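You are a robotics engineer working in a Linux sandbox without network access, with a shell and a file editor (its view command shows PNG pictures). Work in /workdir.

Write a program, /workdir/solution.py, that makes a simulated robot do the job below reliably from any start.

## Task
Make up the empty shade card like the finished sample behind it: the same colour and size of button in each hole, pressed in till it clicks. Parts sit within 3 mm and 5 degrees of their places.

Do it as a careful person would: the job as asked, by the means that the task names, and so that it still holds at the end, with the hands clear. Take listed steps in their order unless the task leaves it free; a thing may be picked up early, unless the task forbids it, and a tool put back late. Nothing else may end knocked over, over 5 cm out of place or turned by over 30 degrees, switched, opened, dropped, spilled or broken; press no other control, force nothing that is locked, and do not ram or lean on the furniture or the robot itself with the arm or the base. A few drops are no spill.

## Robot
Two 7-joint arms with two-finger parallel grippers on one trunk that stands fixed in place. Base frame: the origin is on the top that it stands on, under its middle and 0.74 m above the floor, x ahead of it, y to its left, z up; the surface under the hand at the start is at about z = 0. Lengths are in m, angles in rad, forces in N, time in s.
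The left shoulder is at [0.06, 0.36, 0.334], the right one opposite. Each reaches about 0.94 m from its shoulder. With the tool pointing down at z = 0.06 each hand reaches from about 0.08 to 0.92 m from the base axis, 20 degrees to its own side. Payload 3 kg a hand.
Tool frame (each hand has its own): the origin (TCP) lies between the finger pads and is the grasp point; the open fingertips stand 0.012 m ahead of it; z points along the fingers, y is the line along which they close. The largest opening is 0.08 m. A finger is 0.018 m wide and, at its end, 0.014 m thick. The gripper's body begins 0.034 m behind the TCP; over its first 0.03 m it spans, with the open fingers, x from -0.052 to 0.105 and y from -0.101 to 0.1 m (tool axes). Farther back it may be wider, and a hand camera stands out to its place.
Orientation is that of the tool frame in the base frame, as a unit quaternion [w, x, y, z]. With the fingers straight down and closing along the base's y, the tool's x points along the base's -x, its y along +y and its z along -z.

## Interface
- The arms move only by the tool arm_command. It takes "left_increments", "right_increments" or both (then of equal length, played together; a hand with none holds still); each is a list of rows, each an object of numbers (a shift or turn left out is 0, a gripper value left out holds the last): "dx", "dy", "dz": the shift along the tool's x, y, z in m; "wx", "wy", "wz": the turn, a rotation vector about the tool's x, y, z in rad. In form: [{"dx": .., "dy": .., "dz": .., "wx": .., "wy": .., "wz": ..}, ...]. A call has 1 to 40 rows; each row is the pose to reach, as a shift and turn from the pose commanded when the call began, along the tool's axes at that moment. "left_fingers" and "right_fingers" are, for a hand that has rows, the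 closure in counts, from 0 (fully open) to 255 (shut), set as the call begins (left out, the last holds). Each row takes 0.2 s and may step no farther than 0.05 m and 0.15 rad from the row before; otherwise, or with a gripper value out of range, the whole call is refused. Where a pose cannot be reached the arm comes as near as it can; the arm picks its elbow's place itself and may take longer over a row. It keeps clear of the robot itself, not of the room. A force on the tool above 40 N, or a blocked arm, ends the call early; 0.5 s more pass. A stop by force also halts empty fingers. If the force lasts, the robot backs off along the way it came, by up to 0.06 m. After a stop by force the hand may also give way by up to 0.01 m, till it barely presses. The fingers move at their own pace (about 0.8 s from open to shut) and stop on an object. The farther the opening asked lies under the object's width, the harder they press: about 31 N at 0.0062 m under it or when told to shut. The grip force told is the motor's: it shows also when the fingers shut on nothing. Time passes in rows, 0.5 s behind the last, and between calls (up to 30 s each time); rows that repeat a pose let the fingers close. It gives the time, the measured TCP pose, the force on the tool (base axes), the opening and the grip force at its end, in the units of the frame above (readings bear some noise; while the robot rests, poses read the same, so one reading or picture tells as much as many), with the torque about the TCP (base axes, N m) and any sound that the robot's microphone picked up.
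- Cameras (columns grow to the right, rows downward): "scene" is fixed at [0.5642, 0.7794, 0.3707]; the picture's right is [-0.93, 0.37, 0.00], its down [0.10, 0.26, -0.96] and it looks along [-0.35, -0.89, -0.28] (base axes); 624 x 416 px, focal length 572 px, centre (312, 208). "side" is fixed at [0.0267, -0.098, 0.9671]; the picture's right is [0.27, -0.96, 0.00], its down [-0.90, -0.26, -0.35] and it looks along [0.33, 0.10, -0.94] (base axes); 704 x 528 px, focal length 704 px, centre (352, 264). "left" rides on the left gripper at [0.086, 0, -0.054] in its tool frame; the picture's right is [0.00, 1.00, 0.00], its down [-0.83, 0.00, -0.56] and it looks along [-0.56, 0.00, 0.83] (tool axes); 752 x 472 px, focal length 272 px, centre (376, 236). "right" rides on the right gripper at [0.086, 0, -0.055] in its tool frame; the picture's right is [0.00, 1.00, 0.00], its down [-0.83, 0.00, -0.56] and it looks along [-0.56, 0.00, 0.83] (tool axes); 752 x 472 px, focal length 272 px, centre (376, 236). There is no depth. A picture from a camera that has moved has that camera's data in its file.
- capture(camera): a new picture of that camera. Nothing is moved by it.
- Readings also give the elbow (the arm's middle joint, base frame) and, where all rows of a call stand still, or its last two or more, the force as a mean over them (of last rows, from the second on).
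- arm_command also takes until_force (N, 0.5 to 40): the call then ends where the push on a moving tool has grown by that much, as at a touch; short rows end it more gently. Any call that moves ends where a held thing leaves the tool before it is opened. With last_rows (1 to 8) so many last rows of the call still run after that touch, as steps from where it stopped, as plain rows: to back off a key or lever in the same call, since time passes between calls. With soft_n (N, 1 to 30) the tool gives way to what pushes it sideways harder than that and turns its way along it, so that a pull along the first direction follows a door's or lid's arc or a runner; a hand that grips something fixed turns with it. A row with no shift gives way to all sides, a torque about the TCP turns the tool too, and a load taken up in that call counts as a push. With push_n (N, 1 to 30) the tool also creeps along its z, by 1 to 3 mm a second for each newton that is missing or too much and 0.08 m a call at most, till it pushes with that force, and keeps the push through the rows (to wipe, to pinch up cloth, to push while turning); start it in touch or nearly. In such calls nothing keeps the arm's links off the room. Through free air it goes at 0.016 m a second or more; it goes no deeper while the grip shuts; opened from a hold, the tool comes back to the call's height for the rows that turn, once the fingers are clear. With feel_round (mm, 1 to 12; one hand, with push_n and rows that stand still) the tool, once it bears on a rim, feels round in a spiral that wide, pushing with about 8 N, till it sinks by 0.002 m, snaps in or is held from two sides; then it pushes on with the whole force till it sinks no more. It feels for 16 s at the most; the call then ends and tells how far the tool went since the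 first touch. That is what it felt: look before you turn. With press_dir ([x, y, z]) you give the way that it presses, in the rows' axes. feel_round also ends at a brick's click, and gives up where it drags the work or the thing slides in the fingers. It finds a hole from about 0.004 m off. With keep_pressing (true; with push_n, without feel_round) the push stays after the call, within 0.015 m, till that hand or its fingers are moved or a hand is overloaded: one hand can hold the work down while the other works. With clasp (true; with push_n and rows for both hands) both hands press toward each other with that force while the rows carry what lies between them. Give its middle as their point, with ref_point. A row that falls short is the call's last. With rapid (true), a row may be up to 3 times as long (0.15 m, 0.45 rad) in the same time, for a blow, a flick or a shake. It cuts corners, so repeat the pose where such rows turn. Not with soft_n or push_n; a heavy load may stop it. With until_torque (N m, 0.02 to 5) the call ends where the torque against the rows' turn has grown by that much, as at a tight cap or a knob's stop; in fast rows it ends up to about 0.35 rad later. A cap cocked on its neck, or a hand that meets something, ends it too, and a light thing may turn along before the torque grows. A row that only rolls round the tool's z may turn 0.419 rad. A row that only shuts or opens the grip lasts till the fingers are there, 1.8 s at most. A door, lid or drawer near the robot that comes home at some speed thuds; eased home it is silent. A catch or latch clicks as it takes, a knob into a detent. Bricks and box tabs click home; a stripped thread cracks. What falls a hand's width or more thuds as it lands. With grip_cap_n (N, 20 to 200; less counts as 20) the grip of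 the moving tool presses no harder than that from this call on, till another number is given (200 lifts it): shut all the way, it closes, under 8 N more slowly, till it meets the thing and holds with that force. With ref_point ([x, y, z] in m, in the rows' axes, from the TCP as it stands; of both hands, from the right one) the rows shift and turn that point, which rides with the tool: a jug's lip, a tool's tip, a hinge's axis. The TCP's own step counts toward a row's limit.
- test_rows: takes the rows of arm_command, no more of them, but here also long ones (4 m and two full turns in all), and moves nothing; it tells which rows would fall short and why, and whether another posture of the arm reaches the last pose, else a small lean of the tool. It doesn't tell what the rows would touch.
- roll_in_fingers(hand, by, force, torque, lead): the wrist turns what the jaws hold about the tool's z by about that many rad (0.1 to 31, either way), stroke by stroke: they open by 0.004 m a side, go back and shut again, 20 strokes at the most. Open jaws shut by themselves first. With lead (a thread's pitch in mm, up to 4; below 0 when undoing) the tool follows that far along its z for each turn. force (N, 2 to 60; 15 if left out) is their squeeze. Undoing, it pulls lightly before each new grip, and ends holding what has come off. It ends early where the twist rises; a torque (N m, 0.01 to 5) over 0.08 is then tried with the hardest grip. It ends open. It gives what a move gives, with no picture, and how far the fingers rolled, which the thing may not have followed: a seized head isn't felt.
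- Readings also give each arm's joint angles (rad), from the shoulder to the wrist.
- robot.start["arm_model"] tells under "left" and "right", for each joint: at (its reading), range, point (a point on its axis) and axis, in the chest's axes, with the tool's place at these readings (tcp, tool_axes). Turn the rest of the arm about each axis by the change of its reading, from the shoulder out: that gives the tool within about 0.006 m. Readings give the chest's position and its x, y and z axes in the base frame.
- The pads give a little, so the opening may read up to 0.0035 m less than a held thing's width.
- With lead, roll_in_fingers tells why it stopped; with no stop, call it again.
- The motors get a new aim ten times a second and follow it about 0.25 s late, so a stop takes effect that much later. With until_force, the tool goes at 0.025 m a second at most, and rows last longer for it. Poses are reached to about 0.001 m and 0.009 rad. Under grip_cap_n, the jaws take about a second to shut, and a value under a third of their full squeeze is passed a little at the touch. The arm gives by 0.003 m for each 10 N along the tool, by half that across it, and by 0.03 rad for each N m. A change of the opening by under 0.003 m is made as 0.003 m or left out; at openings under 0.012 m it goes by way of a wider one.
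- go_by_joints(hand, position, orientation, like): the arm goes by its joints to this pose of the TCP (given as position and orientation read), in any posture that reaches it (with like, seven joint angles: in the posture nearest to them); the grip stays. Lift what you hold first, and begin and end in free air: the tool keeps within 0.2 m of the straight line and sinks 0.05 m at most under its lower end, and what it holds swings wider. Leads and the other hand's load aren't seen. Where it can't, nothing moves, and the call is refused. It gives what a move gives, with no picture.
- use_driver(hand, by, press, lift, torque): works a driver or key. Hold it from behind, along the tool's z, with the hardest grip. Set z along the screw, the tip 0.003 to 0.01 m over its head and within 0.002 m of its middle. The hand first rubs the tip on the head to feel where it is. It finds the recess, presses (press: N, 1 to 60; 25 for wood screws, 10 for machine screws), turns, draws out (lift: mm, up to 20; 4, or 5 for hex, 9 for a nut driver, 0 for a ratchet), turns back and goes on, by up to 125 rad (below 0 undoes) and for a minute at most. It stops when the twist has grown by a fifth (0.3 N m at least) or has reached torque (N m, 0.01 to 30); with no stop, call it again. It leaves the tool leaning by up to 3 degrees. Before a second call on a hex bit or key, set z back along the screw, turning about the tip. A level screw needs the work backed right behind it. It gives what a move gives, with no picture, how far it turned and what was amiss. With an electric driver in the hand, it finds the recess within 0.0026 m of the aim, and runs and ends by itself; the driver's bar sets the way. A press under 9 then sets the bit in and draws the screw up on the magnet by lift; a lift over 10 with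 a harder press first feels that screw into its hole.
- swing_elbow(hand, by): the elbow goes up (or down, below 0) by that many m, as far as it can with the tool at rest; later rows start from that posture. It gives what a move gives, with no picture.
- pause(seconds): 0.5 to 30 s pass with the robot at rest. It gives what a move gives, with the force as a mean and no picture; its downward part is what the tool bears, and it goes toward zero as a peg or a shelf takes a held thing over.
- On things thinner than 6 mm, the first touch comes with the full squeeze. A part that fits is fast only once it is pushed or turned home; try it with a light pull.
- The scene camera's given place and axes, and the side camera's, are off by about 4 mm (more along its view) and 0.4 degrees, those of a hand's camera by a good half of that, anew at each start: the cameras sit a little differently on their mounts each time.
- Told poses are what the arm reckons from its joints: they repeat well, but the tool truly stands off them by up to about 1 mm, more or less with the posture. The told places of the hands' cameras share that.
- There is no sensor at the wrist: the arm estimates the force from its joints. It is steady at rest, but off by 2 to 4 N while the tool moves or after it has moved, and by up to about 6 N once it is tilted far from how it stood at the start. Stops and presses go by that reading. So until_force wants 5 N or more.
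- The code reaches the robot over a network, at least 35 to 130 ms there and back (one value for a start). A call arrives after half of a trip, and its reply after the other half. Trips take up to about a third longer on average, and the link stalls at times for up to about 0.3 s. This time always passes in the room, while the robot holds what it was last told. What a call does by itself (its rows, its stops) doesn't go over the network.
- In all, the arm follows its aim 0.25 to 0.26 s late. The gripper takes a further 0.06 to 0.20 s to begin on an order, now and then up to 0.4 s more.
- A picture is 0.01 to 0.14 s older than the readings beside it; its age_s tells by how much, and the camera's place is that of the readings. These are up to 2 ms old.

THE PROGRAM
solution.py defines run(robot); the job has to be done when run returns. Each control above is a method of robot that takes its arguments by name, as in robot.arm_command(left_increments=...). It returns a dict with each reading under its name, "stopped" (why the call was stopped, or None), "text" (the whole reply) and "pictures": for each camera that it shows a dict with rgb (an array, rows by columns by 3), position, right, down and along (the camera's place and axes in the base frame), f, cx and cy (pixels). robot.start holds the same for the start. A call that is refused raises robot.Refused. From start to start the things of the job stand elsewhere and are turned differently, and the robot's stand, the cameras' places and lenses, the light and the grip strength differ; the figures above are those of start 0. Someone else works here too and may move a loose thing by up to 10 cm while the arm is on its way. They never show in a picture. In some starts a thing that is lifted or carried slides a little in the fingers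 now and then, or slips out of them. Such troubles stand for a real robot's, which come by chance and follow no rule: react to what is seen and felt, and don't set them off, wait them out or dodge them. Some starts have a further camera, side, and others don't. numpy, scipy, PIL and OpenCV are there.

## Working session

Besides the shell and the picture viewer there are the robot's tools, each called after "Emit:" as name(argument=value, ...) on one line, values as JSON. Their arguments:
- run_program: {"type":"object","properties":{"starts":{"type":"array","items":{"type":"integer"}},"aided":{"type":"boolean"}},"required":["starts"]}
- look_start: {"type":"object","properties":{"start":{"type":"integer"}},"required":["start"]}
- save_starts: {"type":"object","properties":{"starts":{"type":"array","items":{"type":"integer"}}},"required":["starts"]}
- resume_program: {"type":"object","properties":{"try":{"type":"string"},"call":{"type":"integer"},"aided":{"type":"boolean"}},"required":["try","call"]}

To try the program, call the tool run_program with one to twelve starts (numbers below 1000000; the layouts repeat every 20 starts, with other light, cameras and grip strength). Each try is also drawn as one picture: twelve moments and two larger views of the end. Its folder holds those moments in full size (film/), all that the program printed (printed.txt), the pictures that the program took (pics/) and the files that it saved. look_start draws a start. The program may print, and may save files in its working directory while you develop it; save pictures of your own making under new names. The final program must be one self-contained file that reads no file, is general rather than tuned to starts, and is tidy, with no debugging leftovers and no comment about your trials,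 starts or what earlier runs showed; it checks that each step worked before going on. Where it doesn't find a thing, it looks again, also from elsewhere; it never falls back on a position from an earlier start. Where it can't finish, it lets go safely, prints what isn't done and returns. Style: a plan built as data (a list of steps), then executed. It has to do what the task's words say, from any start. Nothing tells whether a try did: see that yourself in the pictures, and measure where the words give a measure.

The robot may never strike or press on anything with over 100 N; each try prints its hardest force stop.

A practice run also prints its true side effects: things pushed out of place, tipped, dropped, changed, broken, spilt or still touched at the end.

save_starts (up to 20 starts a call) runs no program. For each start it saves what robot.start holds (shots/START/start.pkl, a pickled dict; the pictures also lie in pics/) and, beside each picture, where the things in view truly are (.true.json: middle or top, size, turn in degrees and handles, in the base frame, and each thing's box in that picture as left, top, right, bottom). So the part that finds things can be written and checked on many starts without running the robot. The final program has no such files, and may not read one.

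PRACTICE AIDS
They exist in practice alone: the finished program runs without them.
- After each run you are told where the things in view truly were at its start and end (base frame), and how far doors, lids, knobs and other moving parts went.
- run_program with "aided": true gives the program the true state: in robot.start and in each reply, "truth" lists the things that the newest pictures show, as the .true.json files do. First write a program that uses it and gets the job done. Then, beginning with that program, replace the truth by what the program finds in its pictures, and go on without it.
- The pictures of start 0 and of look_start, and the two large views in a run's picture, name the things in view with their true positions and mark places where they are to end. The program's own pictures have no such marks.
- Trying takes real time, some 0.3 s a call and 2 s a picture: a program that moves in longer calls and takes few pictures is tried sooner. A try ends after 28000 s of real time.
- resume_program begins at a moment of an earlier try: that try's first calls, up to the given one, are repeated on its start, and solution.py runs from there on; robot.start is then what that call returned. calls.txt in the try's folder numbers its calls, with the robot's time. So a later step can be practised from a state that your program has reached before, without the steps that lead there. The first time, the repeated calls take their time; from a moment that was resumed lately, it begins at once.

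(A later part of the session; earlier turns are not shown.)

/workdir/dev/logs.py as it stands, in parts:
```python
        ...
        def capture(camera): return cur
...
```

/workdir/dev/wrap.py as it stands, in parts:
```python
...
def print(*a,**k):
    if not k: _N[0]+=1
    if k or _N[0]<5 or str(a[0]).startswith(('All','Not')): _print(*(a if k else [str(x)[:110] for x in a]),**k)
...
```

```bash
cd /workdir && ls runs/029_start5045/film; cat dev/wrap.py
```

```text
00_0s.png
01_16s.png
02_34s.png
03_57s.png
04_74s.png
05_91s.png
06_109s.png
07_130s.png
08_154s.png
09_194s.png
10_229s.png
11_271s.png


# ---- practice wrapper (not part of the final program)
import pickle as _pk, traceback as _tb
_LOG=[]; _TXT=open('debug.txt','w')
def DEBUG(*a): print(f'[{len(_LOG)}]',*a,file=_TXT,flush=True)
def TRUTH(size,colour):
    for n,k,r in _LOG[::-1]:
        for t in r.get('truth',[]):
            if t['name']==f'{size} {colour} button': return 'T',t['centre'],t['tilt']
_print=print; _N=[0]
def print(*a,**k):
    if not k: _N[0]+=1
    if k or _N[0]<5 or str(a[0]).startswith(('All','Not')): _print(*(a if k else [str(x)[:110] for x in a]),**k)
class _Spy:
    def __init__(s,r): s._r=r; s.start=r.start; s.Refused=r.Refused
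    def __getattr__(s,n):
        f=getattr(s._r,n)
        def call(**kw):
            rep=f(**kw); _LOG.append((n,kw,rep))
            if n!='test_rows' and (rep.get('stopped') or rep.get('heard')): DEBUG('   ->',rep.get('t'),str(rep.get('stopped'))[:110],rep.get('heard'))
            if n=='test_rows' and 'short' in rep['text']: DEBUG('   test',rep['text'][:150])
            return rep
        return call
_run=run
def run(robot):
    try: _run(_Spy(robot))
    finally: _pk.dump((robot.start,_LOG),open('log.pkl','wb'))
```

Emit:
run_program(starts=[5047,5048,5049,5050,5051,5052,5053,5054,5055,5056])

```text
start 5047: the program ran to its end; ended at 340 s after 306 calls; force stops 1, the hardest at 40 N; side effects: none; picture: runs/030_start5047/film.png
truly, at the start (base frame, m): empty shade card middle [0.297, -0.054, 0.007], turned -85.0 degrees; large teal button middle [0.327, 0.212, 0.014], turned 76.0 degrees; medium orange button middle [0.381, 0.198, 0.014], turned 76.0 degrees; large purple button middle [0.436, 0.184, 0.014], turned 76.0 degrees; small purple button middle [0.49, 0.17, 0.014], turned 76.0 degrees; medium pink button middle [0.313, 0.156, 0.014], turned 76.0 degrees; large pink button middle [0.421, 0.128, 0.014], turned 76.0 degrees; medium purple button middle [0.475, 0.114, 0.014], turned 76.0 degrees; medium teal button middle [0.168, -0.234, 0.014], turned 90.0 degrees; small pink button middle [0.336, -0.234, 0.014], turned 90.0 degrees; small teal button middle [0.167, -0.292, 0.014], turned 90.0 degrees; large orange button middle [0.223, -0.292, 0.014], turned 90.0 degrees; small orange button middle [0.279, -0.292, 0.014], turned 90.0 degrees; orange button pot middle [0.455, -0.39, 0.021], turned -90.0 degrees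; finished sample card middle [0.553, -0.086, 0.091], turned -90.0 degrees; teal button pot middle [0.37, -0.39, 0.021], turned -90.0 degrees
truly, at the end (base frame, m): empty shade card middle [0.212, -0.039, 0.007], turned -86.0 degrees; large teal button middle [0.147, -0.026, 0.016], turned -78.0 degrees; medium orange button middle [0.202, -0.118, 0.016], turned 55.0 degrees; large purple button middle [0.151, -0.074, 0.016], turned 31.0 degrees; small purple button middle [0.245, -0.067, 0.016], turned 35.0 degrees; medium pink button middle [0.19, 0.025, 0.016], turned -30.0 degrees; large pink button middle [0.144, 0.022, 0.016], turned -55.0 degrees; medium purple button middle [0.198, -0.07, 0.016], turned 52.0 degrees; medium teal button middle [0.194, -0.022, 0.016], turned 73.0 degrees; small pink button middle [0.237, 0.029, 0.016], turned 91.0 degrees; small teal button middle [0.241, -0.019, 0.016], turned 172.0 degrees; large orange button middle [0.155, -0.122, 0.016], turned 164.0 degrees; small orange button middle [0.248, -0.115, 0.016], turned 93.0 degrees
calibrate: the card's eyelets are not where they were expected
fill: the left hand did not arrive: stopped in row 1 (left hand): the force on the tool passed its limit at 40 N (the readings are from after the stop); the commanded pose is now the measured one
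All twelve buttons clicked home.

start 5048: the program ran to its end; ended at 264 s after 205 calls; force stops 0; side effects: none; picture: runs/030_start5048/film.png
truly, at the start (base frame, m): empty shade card middle [0.311, 0.003, 0.007], turned -98.0 degrees; large teal button middle [0.182, 0.267, 0.014], turned 95.0 degrees; medium orange button middle [0.237, 0.272, 0.014], turned 95.0 degrees; large purple button middle [0.293, 0.278, 0.014], turned 95.0 degrees; small purple button middle [0.349, 0.283, 0.014], turned 95.0 degrees; medium pink button middle [0.187, 0.21, 0.014], turned 95.0 degrees; large pink button middle [0.299, 0.22, 0.014], turned 95.0 degrees; medium purple button middle [0.354, 0.225, 0.014], turned 95.0 degrees; medium teal button middle [0.211, -0.21, 0.014], turned 101.0 degrees; small pink button middle [0.376, -0.179, 0.014], turned 101.0 degrees; small teal button middle [0.222, -0.267, 0.014], turned 101.0 degrees; large orange button middle [0.277, -0.257, 0.014], turned 101.0 degrees; small orange button middle [0.332, -0.246, 0.014], turned 101.0 degrees; finished sample card middle [0.551, 0.001, 0.091], turned -74.0 degrees; leaflet middle [0.629, -0.53, 0.133], turned -90.0 degrees; orange button pot middle [0.455, -0.34, 0.021], turned -90.0 degrees
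truly, at the end (base frame, m): empty shade card middle [0.311, 0.003, 0.007], turned -98.0 degrees; large teal button middle [0.25, 0.029, 0.016], turned -14.0 degrees; medium orange button middle [0.284, -0.072, 0.016], turned -25.0 degrees; large purple button middle [0.244, -0.019, 0.016], turned 70.0 degrees; small purple button middle [0.337, -0.031, 0.016], turned 55.0 degrees; medium pink button middle [0.303, 0.07, 0.016], turned 2.0 degrees; large pink button middle [0.256, 0.076, 0.016], turned 70.0 degrees; medium purple button middle [0.29, -0.025, 0.016], turned 61.0 degrees; medium teal button middle [0.297, 0.023, 0.016], turned -155.0 degrees; small pink button middle [0.35, 0.064, 0.016], turned 132.0 degrees; small teal button middle [0.343, 0.016, 0.016], turned -139.0 degrees; large orange button middle [0.237, -0.066, 0.016], turned 103.0 degrees; small orange button middle [0.331, -0.079, 0.016], turned 108.0 degrees
All twelve buttons clicked home.

start 5049: the program ran to its end; ended at 311 s after 270 calls; force stops 0; side effects: none; picture: runs/030_start5049/film.png
truly, at the start (base frame, m): empty shade card middle [0.28, -0.011, 0.007], turned 93.0 degrees; large teal button middle [0.173, 0.206, 0.014], turned 88.0 degrees; medium orange button middle [0.229, 0.204, 0.014], turned 88.0 degrees; large purple button middle [0.285, 0.202, 0.014], turned 88.0 degrees; small purple button middle [0.341, 0.2, 0.014], turned 88.0 degrees; medium pink button middle [0.171, 0.148, 0.014], turned 88.0 degrees; large pink button middle [0.283, 0.144, 0.014], turned 88.0 degrees; medium purple button middle [0.339, 0.142, 0.014], turned 88.0 degrees; medium teal button middle [0.151, -0.178, 0.014], turned 78.0 degrees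; small pink button middle [0.315, -0.213, 0.014], turned 78.0 degrees; small teal button middle [0.139, -0.235, 0.014], turned 78.0 degrees; large orange button middle [0.193, -0.247, 0.014], turned 78.0 degrees; orange button pot middle [0.405, -0.34, 0.021], turned -90.0 degrees; teal button pot middle [0.32, -0.34, 0.021], turned -90.0 degrees; finished sample card middle [0.533, -0.025, 0.091], turned -93.0 degrees; leaflet middle [0.579, -0.53, 0.133], turned -90.0 degrees
truly, at the end (base frame, m): empty shade card middle [0.281, -0.009, 0.007], turned 93.0 degrees; large teal button middle [0.345, -0.024, 0.016], turned 7.0 degrees; medium orange button middle [0.294, 0.07, 0.016], turned 51.0 degrees; large purple button middle [0.343, 0.024, 0.016], turned 73.0 degrees; small purple button middle [0.249, 0.019, 0.016], turned 57.0 degrees; medium pink button middle [0.301, -0.074, 0.016], turned 60.0 degrees; large pink button middle [0.348, -0.072, 0.016], turned 92.0 degrees; medium purple button middle [0.296, 0.022, 0.016], turned 78.0 degrees; medium teal button middle [0.298, -0.026, 0.016], turned 131.0 degrees; small pink button middle [0.254, -0.076, 0.016], turned 78.0 degrees; small teal button middle [0.252, -0.029, 0.016], turned 120.0 degrees; large orange button middle [0.341, 0.072, 0.016], turned 162.0 degrees; small orange button middle [0.247, 0.067, 0.016], turned 129.0 degrees
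fill: the button slipped out of the fingers
All twelve buttons clicked home.

start 5050: the program ran to its end; ended at 262 s after 221 calls; force stops 0; side effects: none; picture: runs/030_start5050/film.png
truly, at the start (base frame, m): empty shade card middle [0.326, -0.033, 0.007], turned 83.0 degrees; large teal button middle [0.208, 0.189, 0.014], turned 107.0 degrees; medium orange button middle [0.261, 0.206, 0.014], turned 107.0 degrees; large purple button middle [0.315, 0.223, 0.014], turned 107.0 degrees; small purple button middle [0.368, 0.239, 0.014], turned 107.0 degrees; medium pink button middle [0.225, 0.134, 0.014], turned 107.0 degrees; large pink button middle [0.332, 0.167, 0.014], turned 107.0 degrees; medium purple button middle [0.385, 0.184, 0.014], turned 107.0 degrees; medium teal button middle [0.207, -0.218, 0.014], turned 88.0 degrees; small pink button middle [0.375, -0.223, 0.014], turned 88.0 degrees; small teal button middle [0.205, -0.276, 0.014], turned 88.0 degrees; large orange button middle [0.261, -0.277, 0.014], turned 88.0 degrees; small orange button middle [0.317, -0.279, 0.014], turned 88.0 degrees; orange button pot middle [0.455, -0.39, 0.021], turned -90.0 degrees; finished sample card middle [0.56, -0.117, 0.091], turned -83.0 degrees; teal button pot middle [0.37, -0.39, 0.021], turned -90.0 degrees
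truly, at the end (base frame, m): empty shade card middle [0.328, -0.033, 0.007], turned 83.0 degrees; large teal button middle [0.389, -0.059, 0.016], turned -10.0 degrees; medium orange button middle [0.354, 0.042, 0.016], turned 81.0 degrees; large purple button middle [0.395, -0.011, 0.016], turned 105.0 degrees; small purple button middle [0.301, 0.0, 0.016], turned 74.0 degrees; medium pink button middle [0.337, -0.101, 0.016], turned 89.0 degrees; large pink button middle [0.383, -0.106, 0.016], turned 122.0 degrees; medium purple button middle [0.348, -0.006, 0.016], turned 84.0 degrees; medium teal button middle [0.342, -0.053, 0.016], turned -176.0 degrees; small pink button middle [0.29, -0.096, 0.016], turned 61.0 degrees; small teal button middle [0.296, -0.048, 0.016], turned 179.0 degrees; large orange button middle [0.4, 0.037, 0.016], turned 160.0 degrees; small orange button middle [0.307, 0.047, 0.016], turned 104.0 degrees
All twelve buttons clicked home.

start 5051: the program ran to its end; ended at 247 s after 220 calls; force stops 0; side effects: none; picture: runs/030_start5051/film.png
truly, at the start (base frame, m): empty shade card middle [0.286, -0.041, 0.007], turned -101.0 degrees; large teal button middle [0.309, 0.205, 0.014], turned 98.0 degrees; medium orange button middle [0.365, 0.212, 0.014], turned 98.0 degrees; large purple button middle [0.42, 0.22, 0.014], turned 98.0 degrees; small purple button middle [0.476, 0.228, 0.014], turned 98.0 degrees; medium pink button middle [0.317, 0.147, 0.014], turned 98.0 degrees; large pink button middle [0.428, 0.163, 0.014], turned 98.0 degrees; medium purple button middle [0.484, 0.17, 0.014], turned 98.0 degrees; medium teal button middle [0.223, -0.208, 0.014], turned 89.0 degrees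; small pink button middle [0.391, -0.209, 0.014], turned 89.0 degrees; small teal button middle [0.222, -0.266, 0.014], turned 89.0 degrees; large orange button middle [0.278, -0.266, 0.014], turned 89.0 degrees; small orange button middle [0.334, -0.267, 0.014], turned 89.0 degrees; finished sample card middle [0.571, -0.104, 0.091], turned -82.0 degrees; button block middle [0.397, 0.187, 0.006], turned -82.0 degrees; medium black button middle [0.373, 0.155, 0.014], turned 98.0 degrees
truly, at the end (base frame, m): empty shade card middle [0.286, -0.04, 0.007], turned -101.0 degrees; large teal button middle [0.227, -0.01, 0.016], turned 72.0 degrees; medium orange button middle [0.255, -0.113, 0.016], turned 56.0 degrees; large purple button middle [0.218, -0.057, 0.016], turned 59.0 degrees; small purple button middle [0.31, -0.075, 0.016], turned 57.0 degrees; medium pink button middle [0.282, 0.028, 0.016], turned 82.0 degrees; large pink button middle [0.236, 0.038, 0.016], turned 64.0 degrees; medium purple button middle [0.264, -0.066, 0.016], turned 58.0 degrees; medium teal button middle [0.273, -0.019, 0.016], turned 172.0 degrees; small pink button middle [0.328, 0.019, 0.016], turned 72.0 degrees; small teal button middle [0.319, -0.028, 0.016], turned 178.0 degrees; large orange button middle [0.209, -0.104, 0.016], turned 106.0 degrees; small orange button middle [0.301, -0.122, 0.016], turned 92.0 degrees
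All twelve buttons clicked home.

start 5052: the program ran to its end; ended at 239 s after 203 calls; force stops 0; side effects: none; picture: runs/030_start5052/film.png
truly, at the start (base frame, m): empty shade card middle [0.325, -0.002, 0.007], turned -74.0 degrees; large teal button middle [0.223, 0.236, 0.014], turned 111.0 degrees; medium orange button middle [0.275, 0.256, 0.014], turned 111.0 degrees; large purple button middle [0.327, 0.276, 0.014], turned 111.0 degrees; small purple button middle [0.38, 0.296, 0.014], turned 111.0 degrees; medium pink button middle [0.244, 0.182, 0.014], turned 111.0 degrees; large pink button middle [0.348, 0.222, 0.014], turned 111.0 degrees; medium purple button middle [0.4, 0.242, 0.014], turned 111.0 degrees; medium teal button middle [0.317, -0.207, 0.014], turned 98.0 degrees; small pink button middle [0.483, -0.182, 0.014], turned 98.0 degrees; small teal button middle [0.325, -0.264, 0.014], turned 98.0 degrees; large orange button middle [0.381, -0.256, 0.014], turned 98.0 degrees; small orange button middle [0.436, -0.248, 0.014], turned 98.0 degrees; finished sample card middle [0.568, 0.011, 0.091], turned -88.0 degrees; small black button middle [0.428, -0.19, 0.014], turned 98.0 degrees; orange button pot middle [0.455, -0.34, 0.021], turned -90.0 degrees
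truly, at the end (base frame, m): empty shade card middle [0.325, -0.005, 0.007], turned -74.0 degrees; large teal button middle [0.259, -0.005, 0.016], turned 21.0 degrees; medium orange button middle [0.329, -0.084, 0.016], turned 86.0 degrees; large purple button middle [0.271, -0.051, 0.016], turned 64.0 degrees; small purple button middle [0.362, -0.026, 0.016], turned 71.0 degrees; medium pink button middle [0.291, 0.054, 0.016], turned 100.0 degrees; large pink button middle [0.246, 0.042, 0.016], turned 77.0 degrees; medium purple button middle [0.317, -0.038, 0.016], turned 87.0 degrees; medium teal button middle [0.304, 0.008, 0.016], turned 109.0 degrees; small pink button middle [0.336, 0.067, 0.016], turned 129.0 degrees; small teal button middle [0.349, 0.021, 0.016], turned 116.0 degrees; large orange button middle [0.284, -0.097, 0.016], turned 105.0 degrees; small orange button middle [0.375, -0.072, 0.016], turned 128.0 degrees
All twelve buttons clicked home.

start 5053: the program ran to its end; ended at 249 s after 209 calls; force stops 0; side effects: none; picture: runs/030_start5053/film.png
truly, at the start (base frame, m): empty shade card middle [0.306, -0.041, 0.007], turned -78.0 degrees; large teal button middle [0.145, 0.195, 0.014], turned 100.0 degrees; medium orange button middle [0.201, 0.205, 0.014], turned 100.0 degrees; large purple button middle [0.256, 0.215, 0.014], turned 100.0 degrees; small purple button middle [0.311, 0.225, 0.014], turned 100.0 degrees; medium pink button middle [0.156, 0.138, 0.014], turned 100.0 degrees; large pink button middle [0.266, 0.158, 0.014], turned 100.0 degrees; medium purple button middle [0.321, 0.168, 0.014], turned 100.0 degrees; medium teal button middle [0.229, -0.215, 0.014], turned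 91.0 degrees; small pink button middle [0.397, -0.211, 0.014], turned 91.0 degrees; small teal button middle [0.23, -0.273, 0.014], turned 91.0 degrees; large orange button middle [0.286, -0.272, 0.014], turned 91.0 degrees; small orange button middle [0.342, -0.27, 0.014], turned 91.0 degrees; orange button pot middle [0.455, -0.39, 0.021], turned -90.0 degrees; finished sample card middle [0.552, 0.024, 0.091], turned -92.0 degrees; teal button pot middle [0.37, -0.39, 0.021], turned -90.0 degrees
truly, at the end (base frame, m): empty shade card middle [0.306, -0.043, 0.007], turned -78.0 degrees; large teal button middle [0.239, -0.039, 0.016], turned 46.0 degrees; medium orange button middle [0.305, -0.123, 0.016], turned 52.0 degrees; large purple button middle [0.249, -0.086, 0.016], turned 85.0 degrees; small purple button middle [0.341, -0.067, 0.016], turned 72.0 degrees; medium pink button middle [0.276, 0.018, 0.016], turned 82.0 degrees; large pink button middle [0.23, 0.008, 0.016], turned 80.0 degrees; medium purple button middle [0.295, -0.076, 0.016], turned 75.0 degrees; medium teal button middle [0.285, -0.029, 0.016], turned 122.0 degrees; small pink button middle [0.321, 0.027, 0.016], turned 98.0 degrees; small teal button middle [0.331, -0.02, 0.016], turned -180.0 degrees; large orange button middle [0.259, -0.133, 0.016], turned 93.0 degrees; small orange button middle [0.351, -0.114, 0.016], turned 115.0 degrees
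All twelve buttons clicked home.

start 5054: the program ran to its end; ended at 258 s after 232 calls; force stops 1, the hardest at 40 N; side effects: none; picture: runs/030_start5054/film.png
truly, at the start (base frame, m): empty shade card middle [0.266, -0.036, 0.007], turned -83.0 degrees; large teal button middle [0.119, 0.187, 0.014], turned 106.0 degrees; medium orange button middle [0.173, 0.203, 0.014], turned 106.0 degrees; large purple button middle [0.227, 0.218, 0.014], turned 106.0 degrees; small purple button middle [0.28, 0.234, 0.014], turned 106.0 degrees; medium pink button middle [0.136, 0.131, 0.014], turned 106.0 degrees; large pink button middle [0.243, 0.163, 0.014], turned 106.0 degrees; medium purple button middle [0.297, 0.179, 0.014], turned 106.0 degrees; medium teal button middle [0.282, -0.242, 0.014], turned 82.0 degrees; small pink button middle [0.448, -0.265, 0.014], turned 82.0 degrees; small teal button middle [0.274, -0.299, 0.014], turned 82.0 degrees; large orange button middle [0.329, -0.307, 0.014], turned 82.0 degrees; small orange button middle [0.385, -0.315, 0.014], turned 82.0 degrees; finished sample card middle [0.529, -0.046, 0.091], turned -100.0 degrees; orange button pot middle [0.405, -0.39, 0.021], turned -90.0 degrees; leaflet middle [0.579, -0.58, 0.133], turned -90.0 degrees
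truly, at the end (base frame, m): empty shade card middle [0.267, -0.035, 0.007], turned -82.0 degrees; large teal button middle [0.201, -0.026, 0.016], turned 133.0 degrees; medium orange button middle [0.261, -0.115, 0.016], turned 44.0 degrees; large purple button middle [0.208, -0.074, 0.016], turned 70.0 degrees; small purple button middle [0.301, -0.061, 0.016], turned 87.0 degrees; medium pink button middle [0.241, 0.028, 0.016], turned 82.0 degrees; large pink button middle [0.195, 0.021, 0.016], turned 81.0 degrees; medium purple button middle [0.254, -0.067, 0.016], turned 79.0 degrees; medium teal button middle [0.248, -0.02, 0.016], turned 89.0 degrees; small pink button middle [0.288, 0.034, 0.016], turned 86.0 degrees; small teal button middle [0.295, -0.013, 0.016], turned 139.0 degrees; large orange button middle [0.214, -0.121, 0.016], turned 87.0 degrees; small orange button middle [0.308, -0.109, 0.016], turned 93.0 degrees
fill: the left hand did not arrive: stopped in row 1 (left hand): the force on the tool passed its limit at 40 N (the readings are from after the stop); the commanded pose is now the measured one
All twelve buttons clicked home.

start 5055: the program ran to its end; ended at 234 s after 208 calls; force stops 0; side effects: none; picture: runs/030_start5055/film.png
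truly, at the start (base frame, m): empty shade card middle [0.294, -0.06, 0.007], turned -93.0 degrees; large teal button middle [0.257, 0.162, 0.014], turned 97.0 degrees; medium orange button middle [0.312, 0.168, 0.014], turned 97.0 degrees; large purple button middle [0.368, 0.174, 0.014], turned 97.0 degrees; small purple button middle [0.423, 0.181, 0.014], turned 97.0 degrees; medium pink button middle [0.263, 0.104, 0.014], turned 97.0 degrees; large pink button middle [0.374, 0.117, 0.014], turned 97.0 degrees; medium purple button middle [0.43, 0.123, 0.014], turned 97.0 degrees; medium teal button middle [0.219, -0.23, 0.014], turned 95.0 degrees; small pink button middle [0.386, -0.216, 0.014], turned 95.0 degrees; small teal button middle [0.224, -0.288, 0.014], turned 95.0 degrees; large orange button middle [0.279, -0.283, 0.014], turned 95.0 degrees; small orange button middle [0.335, -0.278, 0.014], turned 95.0 degrees; finished sample card middle [0.558, -0.128, 0.091], turned -95.0 degrees; orange button pot middle [0.455, -0.39, 0.021], turned -90.0 degrees; leaflet middle [0.629, -0.58, 0.133], turned -90.0 degrees
truly, at the end (base frame, m): empty shade card middle [0.295, -0.059, 0.007], turned -93.0 degrees; large teal button middle [0.232, -0.038, 0.016], turned 92.0 degrees; medium orange button middle [0.274, -0.137, 0.016], turned 76.0 degrees; large purple button middle [0.23, -0.086, 0.016], turned 58.0 degrees; small purple button middle [0.323, -0.091, 0.016], turned 64.0 degrees; medium pink button middle [0.281, 0.007, 0.016], turned 90.0 degrees; large pink button middle [0.234, 0.01, 0.016], turned 70.0 degrees; medium purple button middle [0.276, -0.089, 0.016], turned 74.0 degrees; medium teal button middle [0.279, -0.041, 0.016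], turned -166.0 degrees; small pink button middle [0.328, 0.005, 0.016], turned 69.0 degrees; small teal button middle [0.326, -0.043, 0.016], turned -167.0 degrees; large orange button middle [0.227, -0.134, 0.016], turned 103.0 degrees; small orange button middle [0.321, -0.139, 0.016], turned 99.0 degrees
All twelve buttons clicked home.

start 5056: the program ran to its end; ended at 249 s after 209 calls; force stops 0; side effects: none; picture: runs/030_start5056/film.png
truly, at the start (base frame, m): empty shade card middle [0.323, -0.063, 0.007], turned -3.0 degrees; large teal button middle [0.157, 0.153, 0.014], turned 119.0 degrees; medium orange button middle [0.206, 0.18, 0.014], turned 119.0 degrees; large purple button middle [0.255, 0.208, 0.014], turned 119.0 degrees; small purple button middle [0.304, 0.235, 0.014], turned 119.0 degrees; medium pink button middle [0.186, 0.102, 0.014], turned 119.0 degrees; large pink button middle [0.283, 0.157, 0.014], turned 119.0 degrees; medium purple button middle [0.332, 0.184, 0.014], turned 119.0 degrees; medium teal button middle [0.277, -0.259, 0.014], turned 98.0 degrees; small pink button middle [0.443, -0.235, 0.014], turned 98.0 degrees; small teal button middle [0.285, -0.317, 0.014], turned 98.0 degrees; large orange button middle [0.341, -0.308, 0.014], turned 98.0 degrees; small orange button middle [0.396, -0.3, 0.014], turned 98.0 degrees; finished sample card middle [0.568, 0.008, 0.091], turned -98.0 degrees; orange button pot middle [0.455, -0.39, 0.021], turned -90.0 degrees; small black button middle [0.388, -0.243, 0.014], turned 98.0 degrees
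truly, at the end (base frame, m): empty shade card middle [0.323, -0.064, 0.007], turned -3.0 degrees; large teal button middle [0.302, -0.127, 0.016], turned 84.0 degrees; medium orange button middle [0.4, -0.085, 0.016], turned 76.0 degrees; large purple button middle [0.35, -0.129, 0.016], turned 87.0 degrees; small purple button middle [0.355, -0.035, 0.016], turned 93.0 degrees; medium pink button middle [0.256, -0.077, 0.016], turned 160.0 degrees; large pink button middle [0.254, -0.124, 0.016], turned 76.0 degrees; medium purple button middle [0.352, -0.082, 0.016], turned 94.0 degrees; medium teal button middle [0.304, -0.08, 0.016], turned 108.0 degrees; small pink button middle [0.259, -0.03, 0.016], turned 93.0 degrees; small teal button middle [0.307, -0.033, 0.016], turned 121.0 degrees; large orange button middle [0.398, -0.132, 0.016], turned 145.0 degrees; small orange button middle [0.403, -0.038, 0.016], turned 147.0 degrees
All twelve buttons clicked home.
```

View /workdir/runs/029_start5046/film.png

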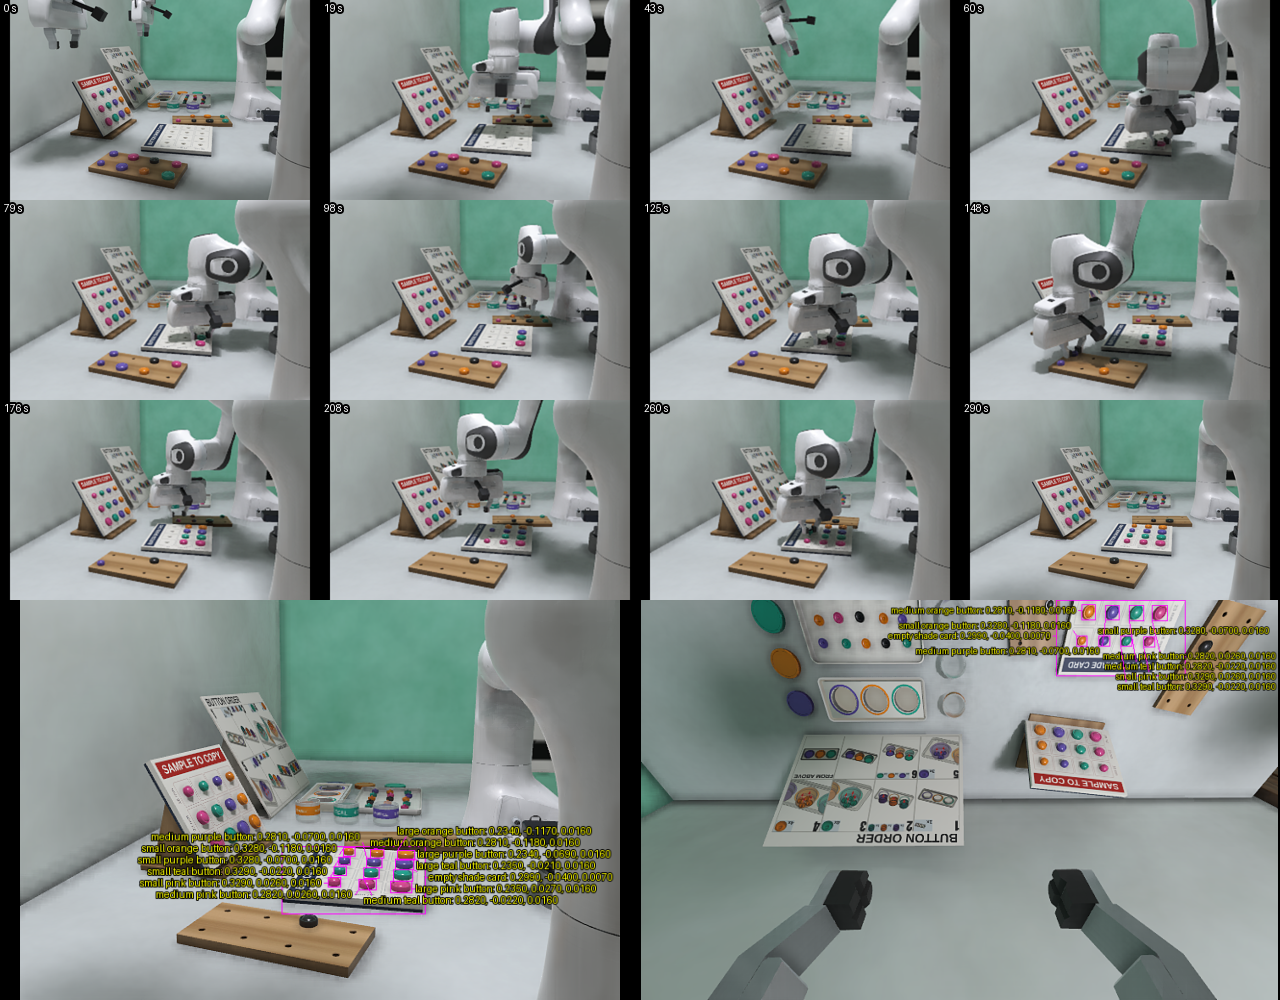

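```bash
cd /workdir && cat > dev/where.py <<'E'
import json,glob,sys,numpy as np
d0=sys.argv[1]
fs=[f for f in sorted(glob.glob(d0+'/pics/*.json')) if 'true' not in f and '/000_' not in f]
k=0;t0=0;line=''
for l in open(d0+'/calls.txt'):
    n,t,_,name=l.split()[:4]; t=float(t)
    if name=='capture':
        f=fs[k];k+=1;d=json.load(open(f))
        p=np.array(d['position']);al=np.array(d['along']);dn=np.array(d['down'])
        z=0.83*al-0.56*dn; x=-0.56*al-0.83*dn
        tcp=p-0.086*x+0.054*z
        print(line); line=f"{n} @{t} {f.split('/')[-1][:-5]} {tcp.round(3)} y{round(float(np.degrees(np.arctan2(-x[1],-x[0]))))}: "
    else: line+=f"{'T' if name[0]=='t' else round(t-t0,1)} "
    t0=t
print(line)
E
python3 dev/where.py runs/030_start5054; echo; python3 dev/where.py runs/030_start5047
```

```text
2.4 2.1 2.8 
4 @7.3 005_right [ 0.4  -0.13  0.26] y0: T 1.7 
7 @10.2 008_right [ 0.419 -0.04   0.231] y0: T 1.8 
10 @12.2 011_right [ 0.4  -0.13  0.26] y0: T 1.7 
13 @15.0 015_right [ 0.255 -0.036  0.101] y-4: T 1.7 
16 @16.9 018_right [ 0.256 -0.035  0.07 ] y42: T 1.9 
19 @19.0 022_right [ 0.255 -0.035  0.101] y93: T 3.3 
22 @23.2 025_right [ 0.44  -0.034  0.216] y-10: T 1.0 
25 @24.4 029_right [ 0.413 -0.076  0.216] y-10: T 1.3 2.8 2.6 
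30 @31.6 035_left [0.4  0.13 0.26] y0: T 2.2 
33 @34.5 038_left [ 0.257 -0.059  0.101] y-2: T 1.8 
36 @36.4 041_left [ 0.257 -0.059  0.072] y-48: T 2.0 
39 @38.5 045_left [ 0.257 -0.059  0.101] y-99: T 3.5 
42 @42.7 048_left [ 0.401 -0.13   0.26 ] y0: T 1.0 
45 @44.6 052_left [ 0.341 -0.13   0.26 ] y0: T 2.8 
48 @50.9 056_left [ 0.33  -0.307  0.06 ] y-77: 1.1 1.2 1.5 T 2.2 
54 @57.0 063_left [ 0.212 -0.122  0.061] y-72: 1.1 1.9 0.9 2.5 1.3 T 0.8 1.5 
63 @67.3 073_left [ 0.281 -0.242  0.059] y-70: 1.0 1.3 1.3 T 2.2 
69 @73.2 080_left [ 0.248 -0.02   0.061] y-64: 1.1 2.3 1.3 T 0.9 2.1 
76 @81.4 088_left [0.297 0.18  0.059] y-37: 1.1 1.5 T 0.8 2.4 
82 @87.4 095_left [0.401 0.131 0.261] y0: T 0.9 
85 @89.3 099_left [0.341 0.13  0.261] y0: T 1.9 
88 @92.2 102_left [0.351 0.208 0.084] y-37: T 0.9 
91 @93.3 105_left [0.353 0.137 0.085] y-37: T 1.0 
94 @94.4 109_left [0.283 0.12  0.085] y-37: T 1.5 
97 @97.3 112_left [0.298 0.179 0.06 ] y-37: 1.1 1.3 1.3 T 2.5 
103 @103.7 120_left [ 0.252 -0.066  0.061] y-66: 1.1 2.4 1.2 T 0.8 4.2 
110 @114.0 128_left [ 0.448 -0.265  0.059] y-58: 1.1 1.3 1.2 T 4.8 
116 @122.6 136_left [0.288 0.035 0.061] y-55: 1.2 2.2 1.3 T 0.7 2.6 
123 @130.9 144_left [ 0.272 -0.299  0.061] y-115: 1.1 1.4 1.3 T 2.5 
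129 @137.5 150_left [ 0.295 -0.013  0.063] y-58: 1.1 2.3 1.3 T 0.8 2.3 
136 @145.8 158_left [ 0.386 -0.314  0.06 ] y-73: 1.1 1.3 1.2 T 2.3 
142 @151.9 165_left [ 0.306 -0.108  0.063] y-62: 1.1 2.4 1.2 T 2.8 2.7 2.6 T 2.5 
152 @167.7 177_right [0.241 0.164 0.06 ] y71: 1.1 1.2 1.3 T 1.8 
158 @173.2 183_right [0.195 0.023 0.061] y45: 1.1 2.3 1.3 T 0.8 2.5 
165 @181.5 191_right [0.117 0.189 0.06 ] y110: 1.1 1.2 1.3 T 3.0 
171 @188.2 198_right [ 0.198 -0.024  0.062] y136: 1.2 2.3 1.3 T 0.7 2.2 
178 @196.2 206_right [0.225 0.221 0.06 ] y100: 1.1 1.3 1.2 T 2.5 
184 @202.6 212_right [ 0.206 -0.071  0.062] y63: 1.1 2.2 1.3 T 0.8 2.7 
191 @211.0 220_right [0.135 0.133 0.06 ] y81: 1.1 1.3 1.2 T 1.8 
197 @216.7 226_right [0.24  0.028 0.063] y56: 1.1 2.3 1.2 T 0.8 2.6 
204 @225.1 234_right [0.173 0.203 0.059] y113: 1.1 1.3 1.1 T 2.8 
210 @231.6 241_right [ 0.259 -0.114  0.061] y51: 1.1 2.2 1.2 T 0.7 2.6 
217 @239.8 248_right [0.28  0.237 0.059] y70: 1.0 1.3 1.3 T 2.6 
223 @246.1 255_right [ 0.3   -0.061  0.062] y52: 1.1 2.3 1.3 T 0.8 2.4 
230 @254.0 262_right [ 0.401 -0.128  0.261] y0: 1.7 2.5 

2.8 2.0 2.5 
4 @7.4 005_right [ 0.401 -0.13   0.26 ] y0: T 1.8 
7 @10.4 008_right [ 0.422 -0.054  0.231] y0: T 1.8 
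10 @12.5 012_right [ 0.402 -0.131  0.26 ] y0: T 1.8 
13 @15.2 015_right [ 0.29 -0.05  0.1 ] y-9: T 1.8 
16 @17.1 018_right [ 0.289 -0.049  0.071] y37: T 2.0 
19 @19.3 022_right [ 0.289 -0.049  0.1  ] y88: T 3.1 
22 @23.1 025_right [ 0.401 -0.13   0.261] y0: T 1.0 
25 @24.9 029_right [ 0.342 -0.131  0.261] y0: T 1.7 
28 @27.5 032_right [ 0.204 -0.033  0.101] y3: T 1.8 
31 @29.5 035_right [ 0.204 -0.031  0.071] y49: T 1.9 
34 @31.6 039_right [ 0.203 -0.032  0.1  ] y101: T 3.4 
37 @35.8 042_right [ 0.466 -0.087  0.215] y0: T 1.0 
40 @37.0 046_right [ 0.447 -0.138  0.216] y0: T 1.2 2.7 2.8 
45 @44.0 052_left [0.401 0.13  0.261] y0: T 2.3 
48 @47.0 055_left [ 0.203 -0.064  0.101] y-8: T 1.8 
51 @49.0 058_left [ 0.204 -0.064  0.071] y-54: T 1.9 
54 @51.1 062_left [ 0.203 -0.064  0.101] y-106: T 2.9 
57 @57.9 066_left [0.437 0.183 0.06 ] y-25: 1.1 1.3 1.3 T 3.0 
63 @64.8 073_left [ 0.152 -0.075  0.063] y-69: 1.0 2.3 1.3 T 0.8 3.0 
70 @73.5 082_left [ 0.222 -0.293  0.059] y-154: 1.1 1.3 1.3 T 3.1 
76 @80.5 089_left [ 0.156 -0.125  0.062] y-79: 1.2 2.2 1.3 T 0.8 2.6 
83 @89.3 097_left [0.312 0.154 0.06 ] y-39: 1.1 1.3 1.3 T 3.9 
89 @97.1 105_left [0.191 0.024 0.061] y-146: 1.1 2.2 1.3 T T T T T T T T T 1.8 T T T T T T T T T T 3.0 
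114 @108.5 132_left [ 0.173 -0.227  0.062] y-123: 1.8 1.3 0.8 T 2.2 
120 @114.8 139_left [ 0.202 -0.017  0.062] y-139: 1.1 2.3 1.2 T 0.8 4.4 
127 @125.0 147_left [ 0.195 -0.024  0.063] y-53: 1.1 1.7 T 0.8 3.2 
133 @132.1 154_left [0.476 0.11  0.059] y-48: 2.0 1.3 1.0 T 3.0 
139 @139.5 161_left [ 0.199 -0.072  0.063] y-72: 1.1 2.5 1.3 T 0.8 2.5 
146 @148.3 169_left [0.382 0.196 0.06 ] y-27: 1.1 1.3 1.3 T 2.9 
152 @155.2 175_left [ 0.202 -0.12   0.063] y-48: 1.1 2.5 1.3 T 0.8 1.8 
159 @163.3 183_left [ 0.337 -0.235  0.06 ] y-65: 1.1 1.3 1.0 T 2.6 
165 @169.5 190_left [0.238 0.028 0.063] y-62: 1.1 2.4 1.3 T 0.8 2.3 
172 @178.0 198_left [0.492 0.168 0.061] y-24: 1.1 1.3 1.3 T 2.8 
178 @184.7 205_left [ 0.245 -0.069  0.063] y-67: 1.1 2.4 1.3 T 0.8 2.0 
185 @192.6 212_left [ 0.279 -0.293  0.06 ] y-71: 1.1 1.4 1.2 T 2.1 
191 @198.7 219_left [ 0.249 -0.116  0.062] y-68: 1.1 2.3 1.3 T 0.8 3.0 
198 @208.4 227_left [0.191 0.024 0.063] y-146: 1.0 1.4 1.2 2.4 2.1 T 0.7 4.8 
207 @222.2 237_left [0.401 0.13  0.261] y0: T 1.8 
210 @225.2 240_left [0.422 0.125 0.06 ] y-33: 1.1 1.8 T 0.8 2.0 
216 @231.0 247_left [0.401 0.129 0.26 ] y0: T 1.0 
219 @232.8 250_left [0.341 0.129 0.261] y0: T 2.0 
222 @235.5 253_left [0.471 0.158 0.077] y-33: T 1.0 
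225 @236.7 256_left [0.479 0.087 0.077] y-33: T 1.0 
228 @237.8 259_left [0.412 0.066 0.077] y-33: T 1.0 
231 @240.5 263_left [0.421 0.126 0.06 ] y-33: 1.1 1.3 1.3 T 4.6 
237 @249.0 269_left [0.163 0.022 0.062] y-167: 1.1 2.3 1.3 T 0.7 4.4 
244 @259.3 277_left [0.328 0.209 0.06 ] y-29: 1.1 1.3 1.4 T 5.0 0.8 
251 @269.1 285_left [ 0.163 -0.024  0.062] y174: 1.1 2.3 1.3 T 0.8 4.2 
258 @279.6 292_left [ 0.277 -0.238  0.06 ] y-61: 1.0 1.3 1.3 3.2 1.3 T 0.8 2.5 
267 @291.2 302_left [ 0.401 -0.13   0.262] y0: T 4.8 
270 @297.5 305_left [ 0.214 -0.268  0.06 ] y-154: 1.1 1.3 1.3 T 3.3 
276 @304.8 312_left [ 0.258 -0.025  0.062] y-63: 1.1 2.3 1.3 T 0.8 1.9 
283 @312.7 319_left [ 0.338 -0.238  0.06 ] y-65: 1.1 1.3 1.3 2.9 1.5 T 0.8 2.3 
292 @324.2 329_left [0.211 0.024 0.062] y-40: 1.1 1.3 1.4 1.4 1.2 T 0.9 2.4 
301 @334.1 339_left [0.401 0.132 0.26 ] y0: T 1.0 
304 @336.1 342_left [0.342 0.129 0.261] y0: 3.3 0.8 
```

View /workdir/runs/030_start5047/film.png

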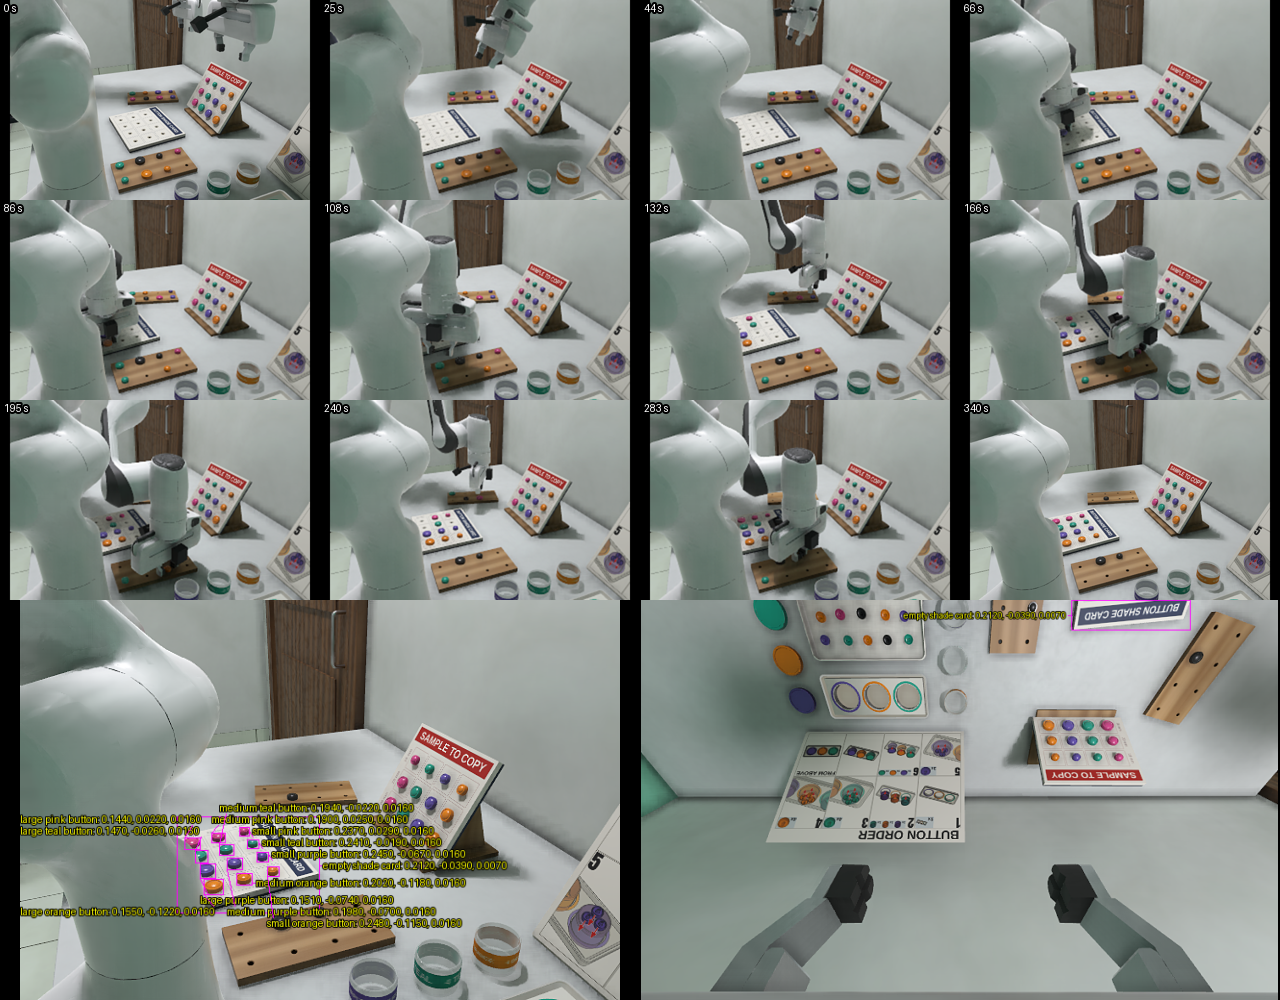

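```bash
cd /workdir && cp solution.py bak/final_v8.py && cat > solution.py <<'E'
def run(robot):
    print(robot.start["text"][:1100])
    for t in robot.start.get("truth",[]):
        if t['name'] in ('medium purple button','large pink button'): print(t['name'],t['centre'],t['tilt'])
    r=robot.capture(camera="left")
    for t in r.get("truth",[]):
        if t['name'] in ('medium purple button','large pink button'): print(t['name'],t['centre'],t['tilt'])
E
```

```text
(no output)
```

Emit:
resume_program(try="030_start5054", call=78, aided=true)

```text
start 5054: the program ran to its end; ended at 84 s after 1 calls; force stops 1, the hardest at 40 N; side effects: none; picture: runs/031_start5054/film.png
truly, at the start (base frame, m): empty shade card middle [0.266, -0.036, 0.007], turned -83.0 degrees; large teal button middle [0.119, 0.187, 0.014], turned 106.0 degrees; medium orange button middle [0.173, 0.203, 0.014], turned 106.0 degrees; large purple button middle [0.227, 0.218, 0.014], turned 106.0 degrees; small purple button middle [0.28, 0.234, 0.014], turned 106.0 degrees; medium pink button middle [0.136, 0.131, 0.014], turned 106.0 degrees; large pink button middle [0.243, 0.163, 0.014], turned 106.0 degrees; medium purple button middle [0.297, 0.179, 0.014], turned 106.0 degrees; medium teal button middle [0.282, -0.242, 0.014], turned 82.0 degrees; small pink button middle [0.448, -0.265, 0.014], turned 82.0 degrees; small teal button middle [0.274, -0.299, 0.014], turned 82.0 degrees; large orange button middle [0.329, -0.307, 0.014], turned 82.0 degrees; small orange button middle [0.385, -0.315, 0.014], turned 82.0 degrees; finished sample card middle [0.529, -0.046, 0.091], turned -100.0 degrees; orange button pot middle [0.405, -0.39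, 0.021], turned -90.0 degrees; leaflet middle [0.579, -0.58, 0.133], turned -90.0 degrees
truly, at the end (base frame, m): empty shade card middle [0.266, -0.035, 0.007], turned -83.0 degrees; large teal button middle [0.119, 0.187, 0.014], turned 106.0 degrees; medium orange button middle [0.173, 0.203, 0.014], turned 106.0 degrees; large purple button middle [0.227, 0.218, 0.014], turned 106.0 degrees; small purple button middle [0.28, 0.234, 0.014], turned 106.0 degrees; medium pink button middle [0.136, 0.131, 0.014], turned 106.0 degrees; large pink button middle [0.243, 0.163, 0.014], turned 106.0 degrees; medium purple button middle [0.297, 0.179, 0.014], turned 106.0 degrees; medium teal button middle [0.246, -0.02, 0.016], turned 88.0 degrees; small pink button middle [0.448, -0.265, 0.014], turned 82.0 degrees; small teal button middle [0.274, -0.299, 0.014], turned 82.0 degrees; large orange button middle [0.212, -0.121, 0.016], turned 86.0 degrees; small orange button middle [0.385, -0.315, 0.014], turned 82.0 degrees; button block middle [0.208, 0.183, 0.006], turned -74.0 degrees; medium black button middle [0.189, 0.147, 0.014], turned 106.0 degrees; finished sample card middle [0.529, -0.046, 0.091], turned -100.0 degrees
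t: 84.0
left_position: [0.2964, 0.1792, 0.0248]
left_orientation: [-0.002, 0.319, 0.948, -0.001]
left_contact_force: [0.7, -1.1, 1.0]
left_ft_torque: [0.22, 0.02, -0.1]
left_width: 0.0365
left_gripper_force: 0.1
left_joint angles: [0.585, 0.257, -0.117, 2.929, -0.689, -0.051, 0.513]
left_elbow: [0.1979, 0.28, 0.6189]
right_position: [0.4189, -0.3796, 0.5609]
right_orientation: [0.001, 0.0, 1.0, 0.0]
right_contact_force: [0.0, -0.9, -0.1]
right_ft_torque: [0.1, 0.22, 0.07]
right_width: 0.08
right_gripper_force: 0.0
right_joint angles: [-0.134, -0.574, 0.052, 2.035, 0.03, 1.677, -0.087]
right_elbow: [-0.041, -0.3419, 0.644]
left joints allow a turn about the tool's z of: [4.712, -2.967]
chest position: [-0.0001, -0.0001, 0.334]
chest axes: [[1.0, 0.0, 0.0], [0.0, 1.0, 0.0], [0.0, 0.0, 1.0]]
stops so far: 1, the hardest at 40 N
stopped in row 1 (left hand): the force on the tool passed its limit at 40 N (the readings are from after the stop); the commanded pose is now the measured one
large pink button [0.243, 0.163, 0.014] 0
medium purple button [0.297, 0.179, 0.014] 0
large pink button [0.243, 0.163, 0.014] 0
medium purple button [0.297, 0.179, 0.014] 0
```

Emit:
resume_program(try="030_start5054", call=77, aided=true)

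```text
start 5054: the program ran to its end; ended at 83 s after 1 calls; force stops 0; side effects: none; picture: runs/032_start5054/film.png
truly, at the start (base frame, m): empty shade card middle [0.266, -0.036, 0.007], turned -83.0 degrees; large teal button middle [0.119, 0.187, 0.014], turned 106.0 degrees; medium orange button middle [0.173, 0.203, 0.014], turned 106.0 degrees; large purple button middle [0.227, 0.218, 0.014], turned 106.0 degrees; small purple button middle [0.28, 0.234, 0.014], turned 106.0 degrees; medium pink button middle [0.136, 0.131, 0.014], turned 106.0 degrees; large pink button middle [0.243, 0.163, 0.014], turned 106.0 degrees; medium purple button middle [0.297, 0.179, 0.014], turned 106.0 degrees; medium teal button middle [0.282, -0.242, 0.014], turned 82.0 degrees; small pink button middle [0.448, -0.265, 0.014], turned 82.0 degrees; small teal button middle [0.274, -0.299, 0.014], turned 82.0 degrees; large orange button middle [0.329, -0.307, 0.014], turned 82.0 degrees; small orange button middle [0.385, -0.315, 0.014], turned 82.0 degrees; finished sample card middle [0.529, -0.046, 0.091], turned -100.0 degrees; orange button pot middle [0.405, -0.39, 0.021], turned -90.0 degrees; leaflet middle [0.579, -0.58, 0.133], turned -90.0 degrees
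truly, at the end (base frame, m): empty shade card middle [0.266, -0.035, 0.007], turned -83.0 degrees; large teal button middle [0.119, 0.187, 0.014], turned 106.0 degrees; medium orange button middle [0.173, 0.203, 0.014], turned 106.0 degrees; large purple button middle [0.227, 0.218, 0.014], turned 106.0 degrees; small purple button middle [0.28, 0.234, 0.014], turned 106.0 degrees; medium pink button middle [0.136, 0.131, 0.014], turned 106.0 degrees; large pink button middle [0.243, 0.163, 0.014], turned 106.0 degrees; medium purple button middle [0.297, 0.179, 0.014], turned 106.0 degrees; medium teal button middle [0.246, -0.02, 0.016], turned 88.0 degrees; small pink button middle [0.448, -0.265, 0.014], turned 82.0 degrees; small teal button middle [0.274, -0.299, 0.014], turned 82.0 degrees; large orange button middle [0.212, -0.121, 0.016], turned 86.0 degrees; small orange button middle [0.385, -0.315, 0.014], turned 82.0 degrees; button block middle [0.208, 0.183, 0.006], turned -74.0 degrees; medium black button middle [0.189, 0.147, 0.014], turned 106.0 degrees; finished sample card middle [0.529, -0.046, 0.091], turned -100.0 degrees
t: 82.5
left_position: [0.2975, 0.1793, 0.0423]
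left_orientation: [0.003, 0.322, 0.947, -0.002]
left_contact_force: [0.0, -1.4, 1.4]
left_ft_torque: [0.28, 0.01, 0.0]
left_width: 0.0365
left_gripper_force: 0.1
left_joint angles: [0.428, 0.169, 0.044, 2.96, -0.635, 0.009, 0.452]
left_elbow: [0.1809, 0.301, 0.6319]
right_position: [0.4189, -0.3796, 0.5609]
right_orientation: [0.001, 0.0, 1.0, 0.0]
right_contact_force: [0.6, -0.9, 0.1]
right_ft_torque: [0.09, 0.23, 0.04]
right_width: 0.08
right_gripper_force: 0.0
right_joint angles: [-0.134, -0.574, 0.052, 2.035, 0.03, 1.677, -0.087]
right_elbow: [-0.041, -0.3419, 0.644]
left joints allow a turn about the tool's z of: [4.538, -2.793]
chest position: [-0.0001, -0.0001, 0.334]
chest axes: [[1.0, 0.0, 0.0], [0.0, 1.0, 0.0], [0.0, 0.0, 1.0]]
large pink button [0.243, 0.163, 0.014] 0
medium purple button [0.297, 0.179, 0.014] 0
large pink button [0.243, 0.163, 0.014] 0
medium purple button [0.297, 0.179, 0.014] 0
```

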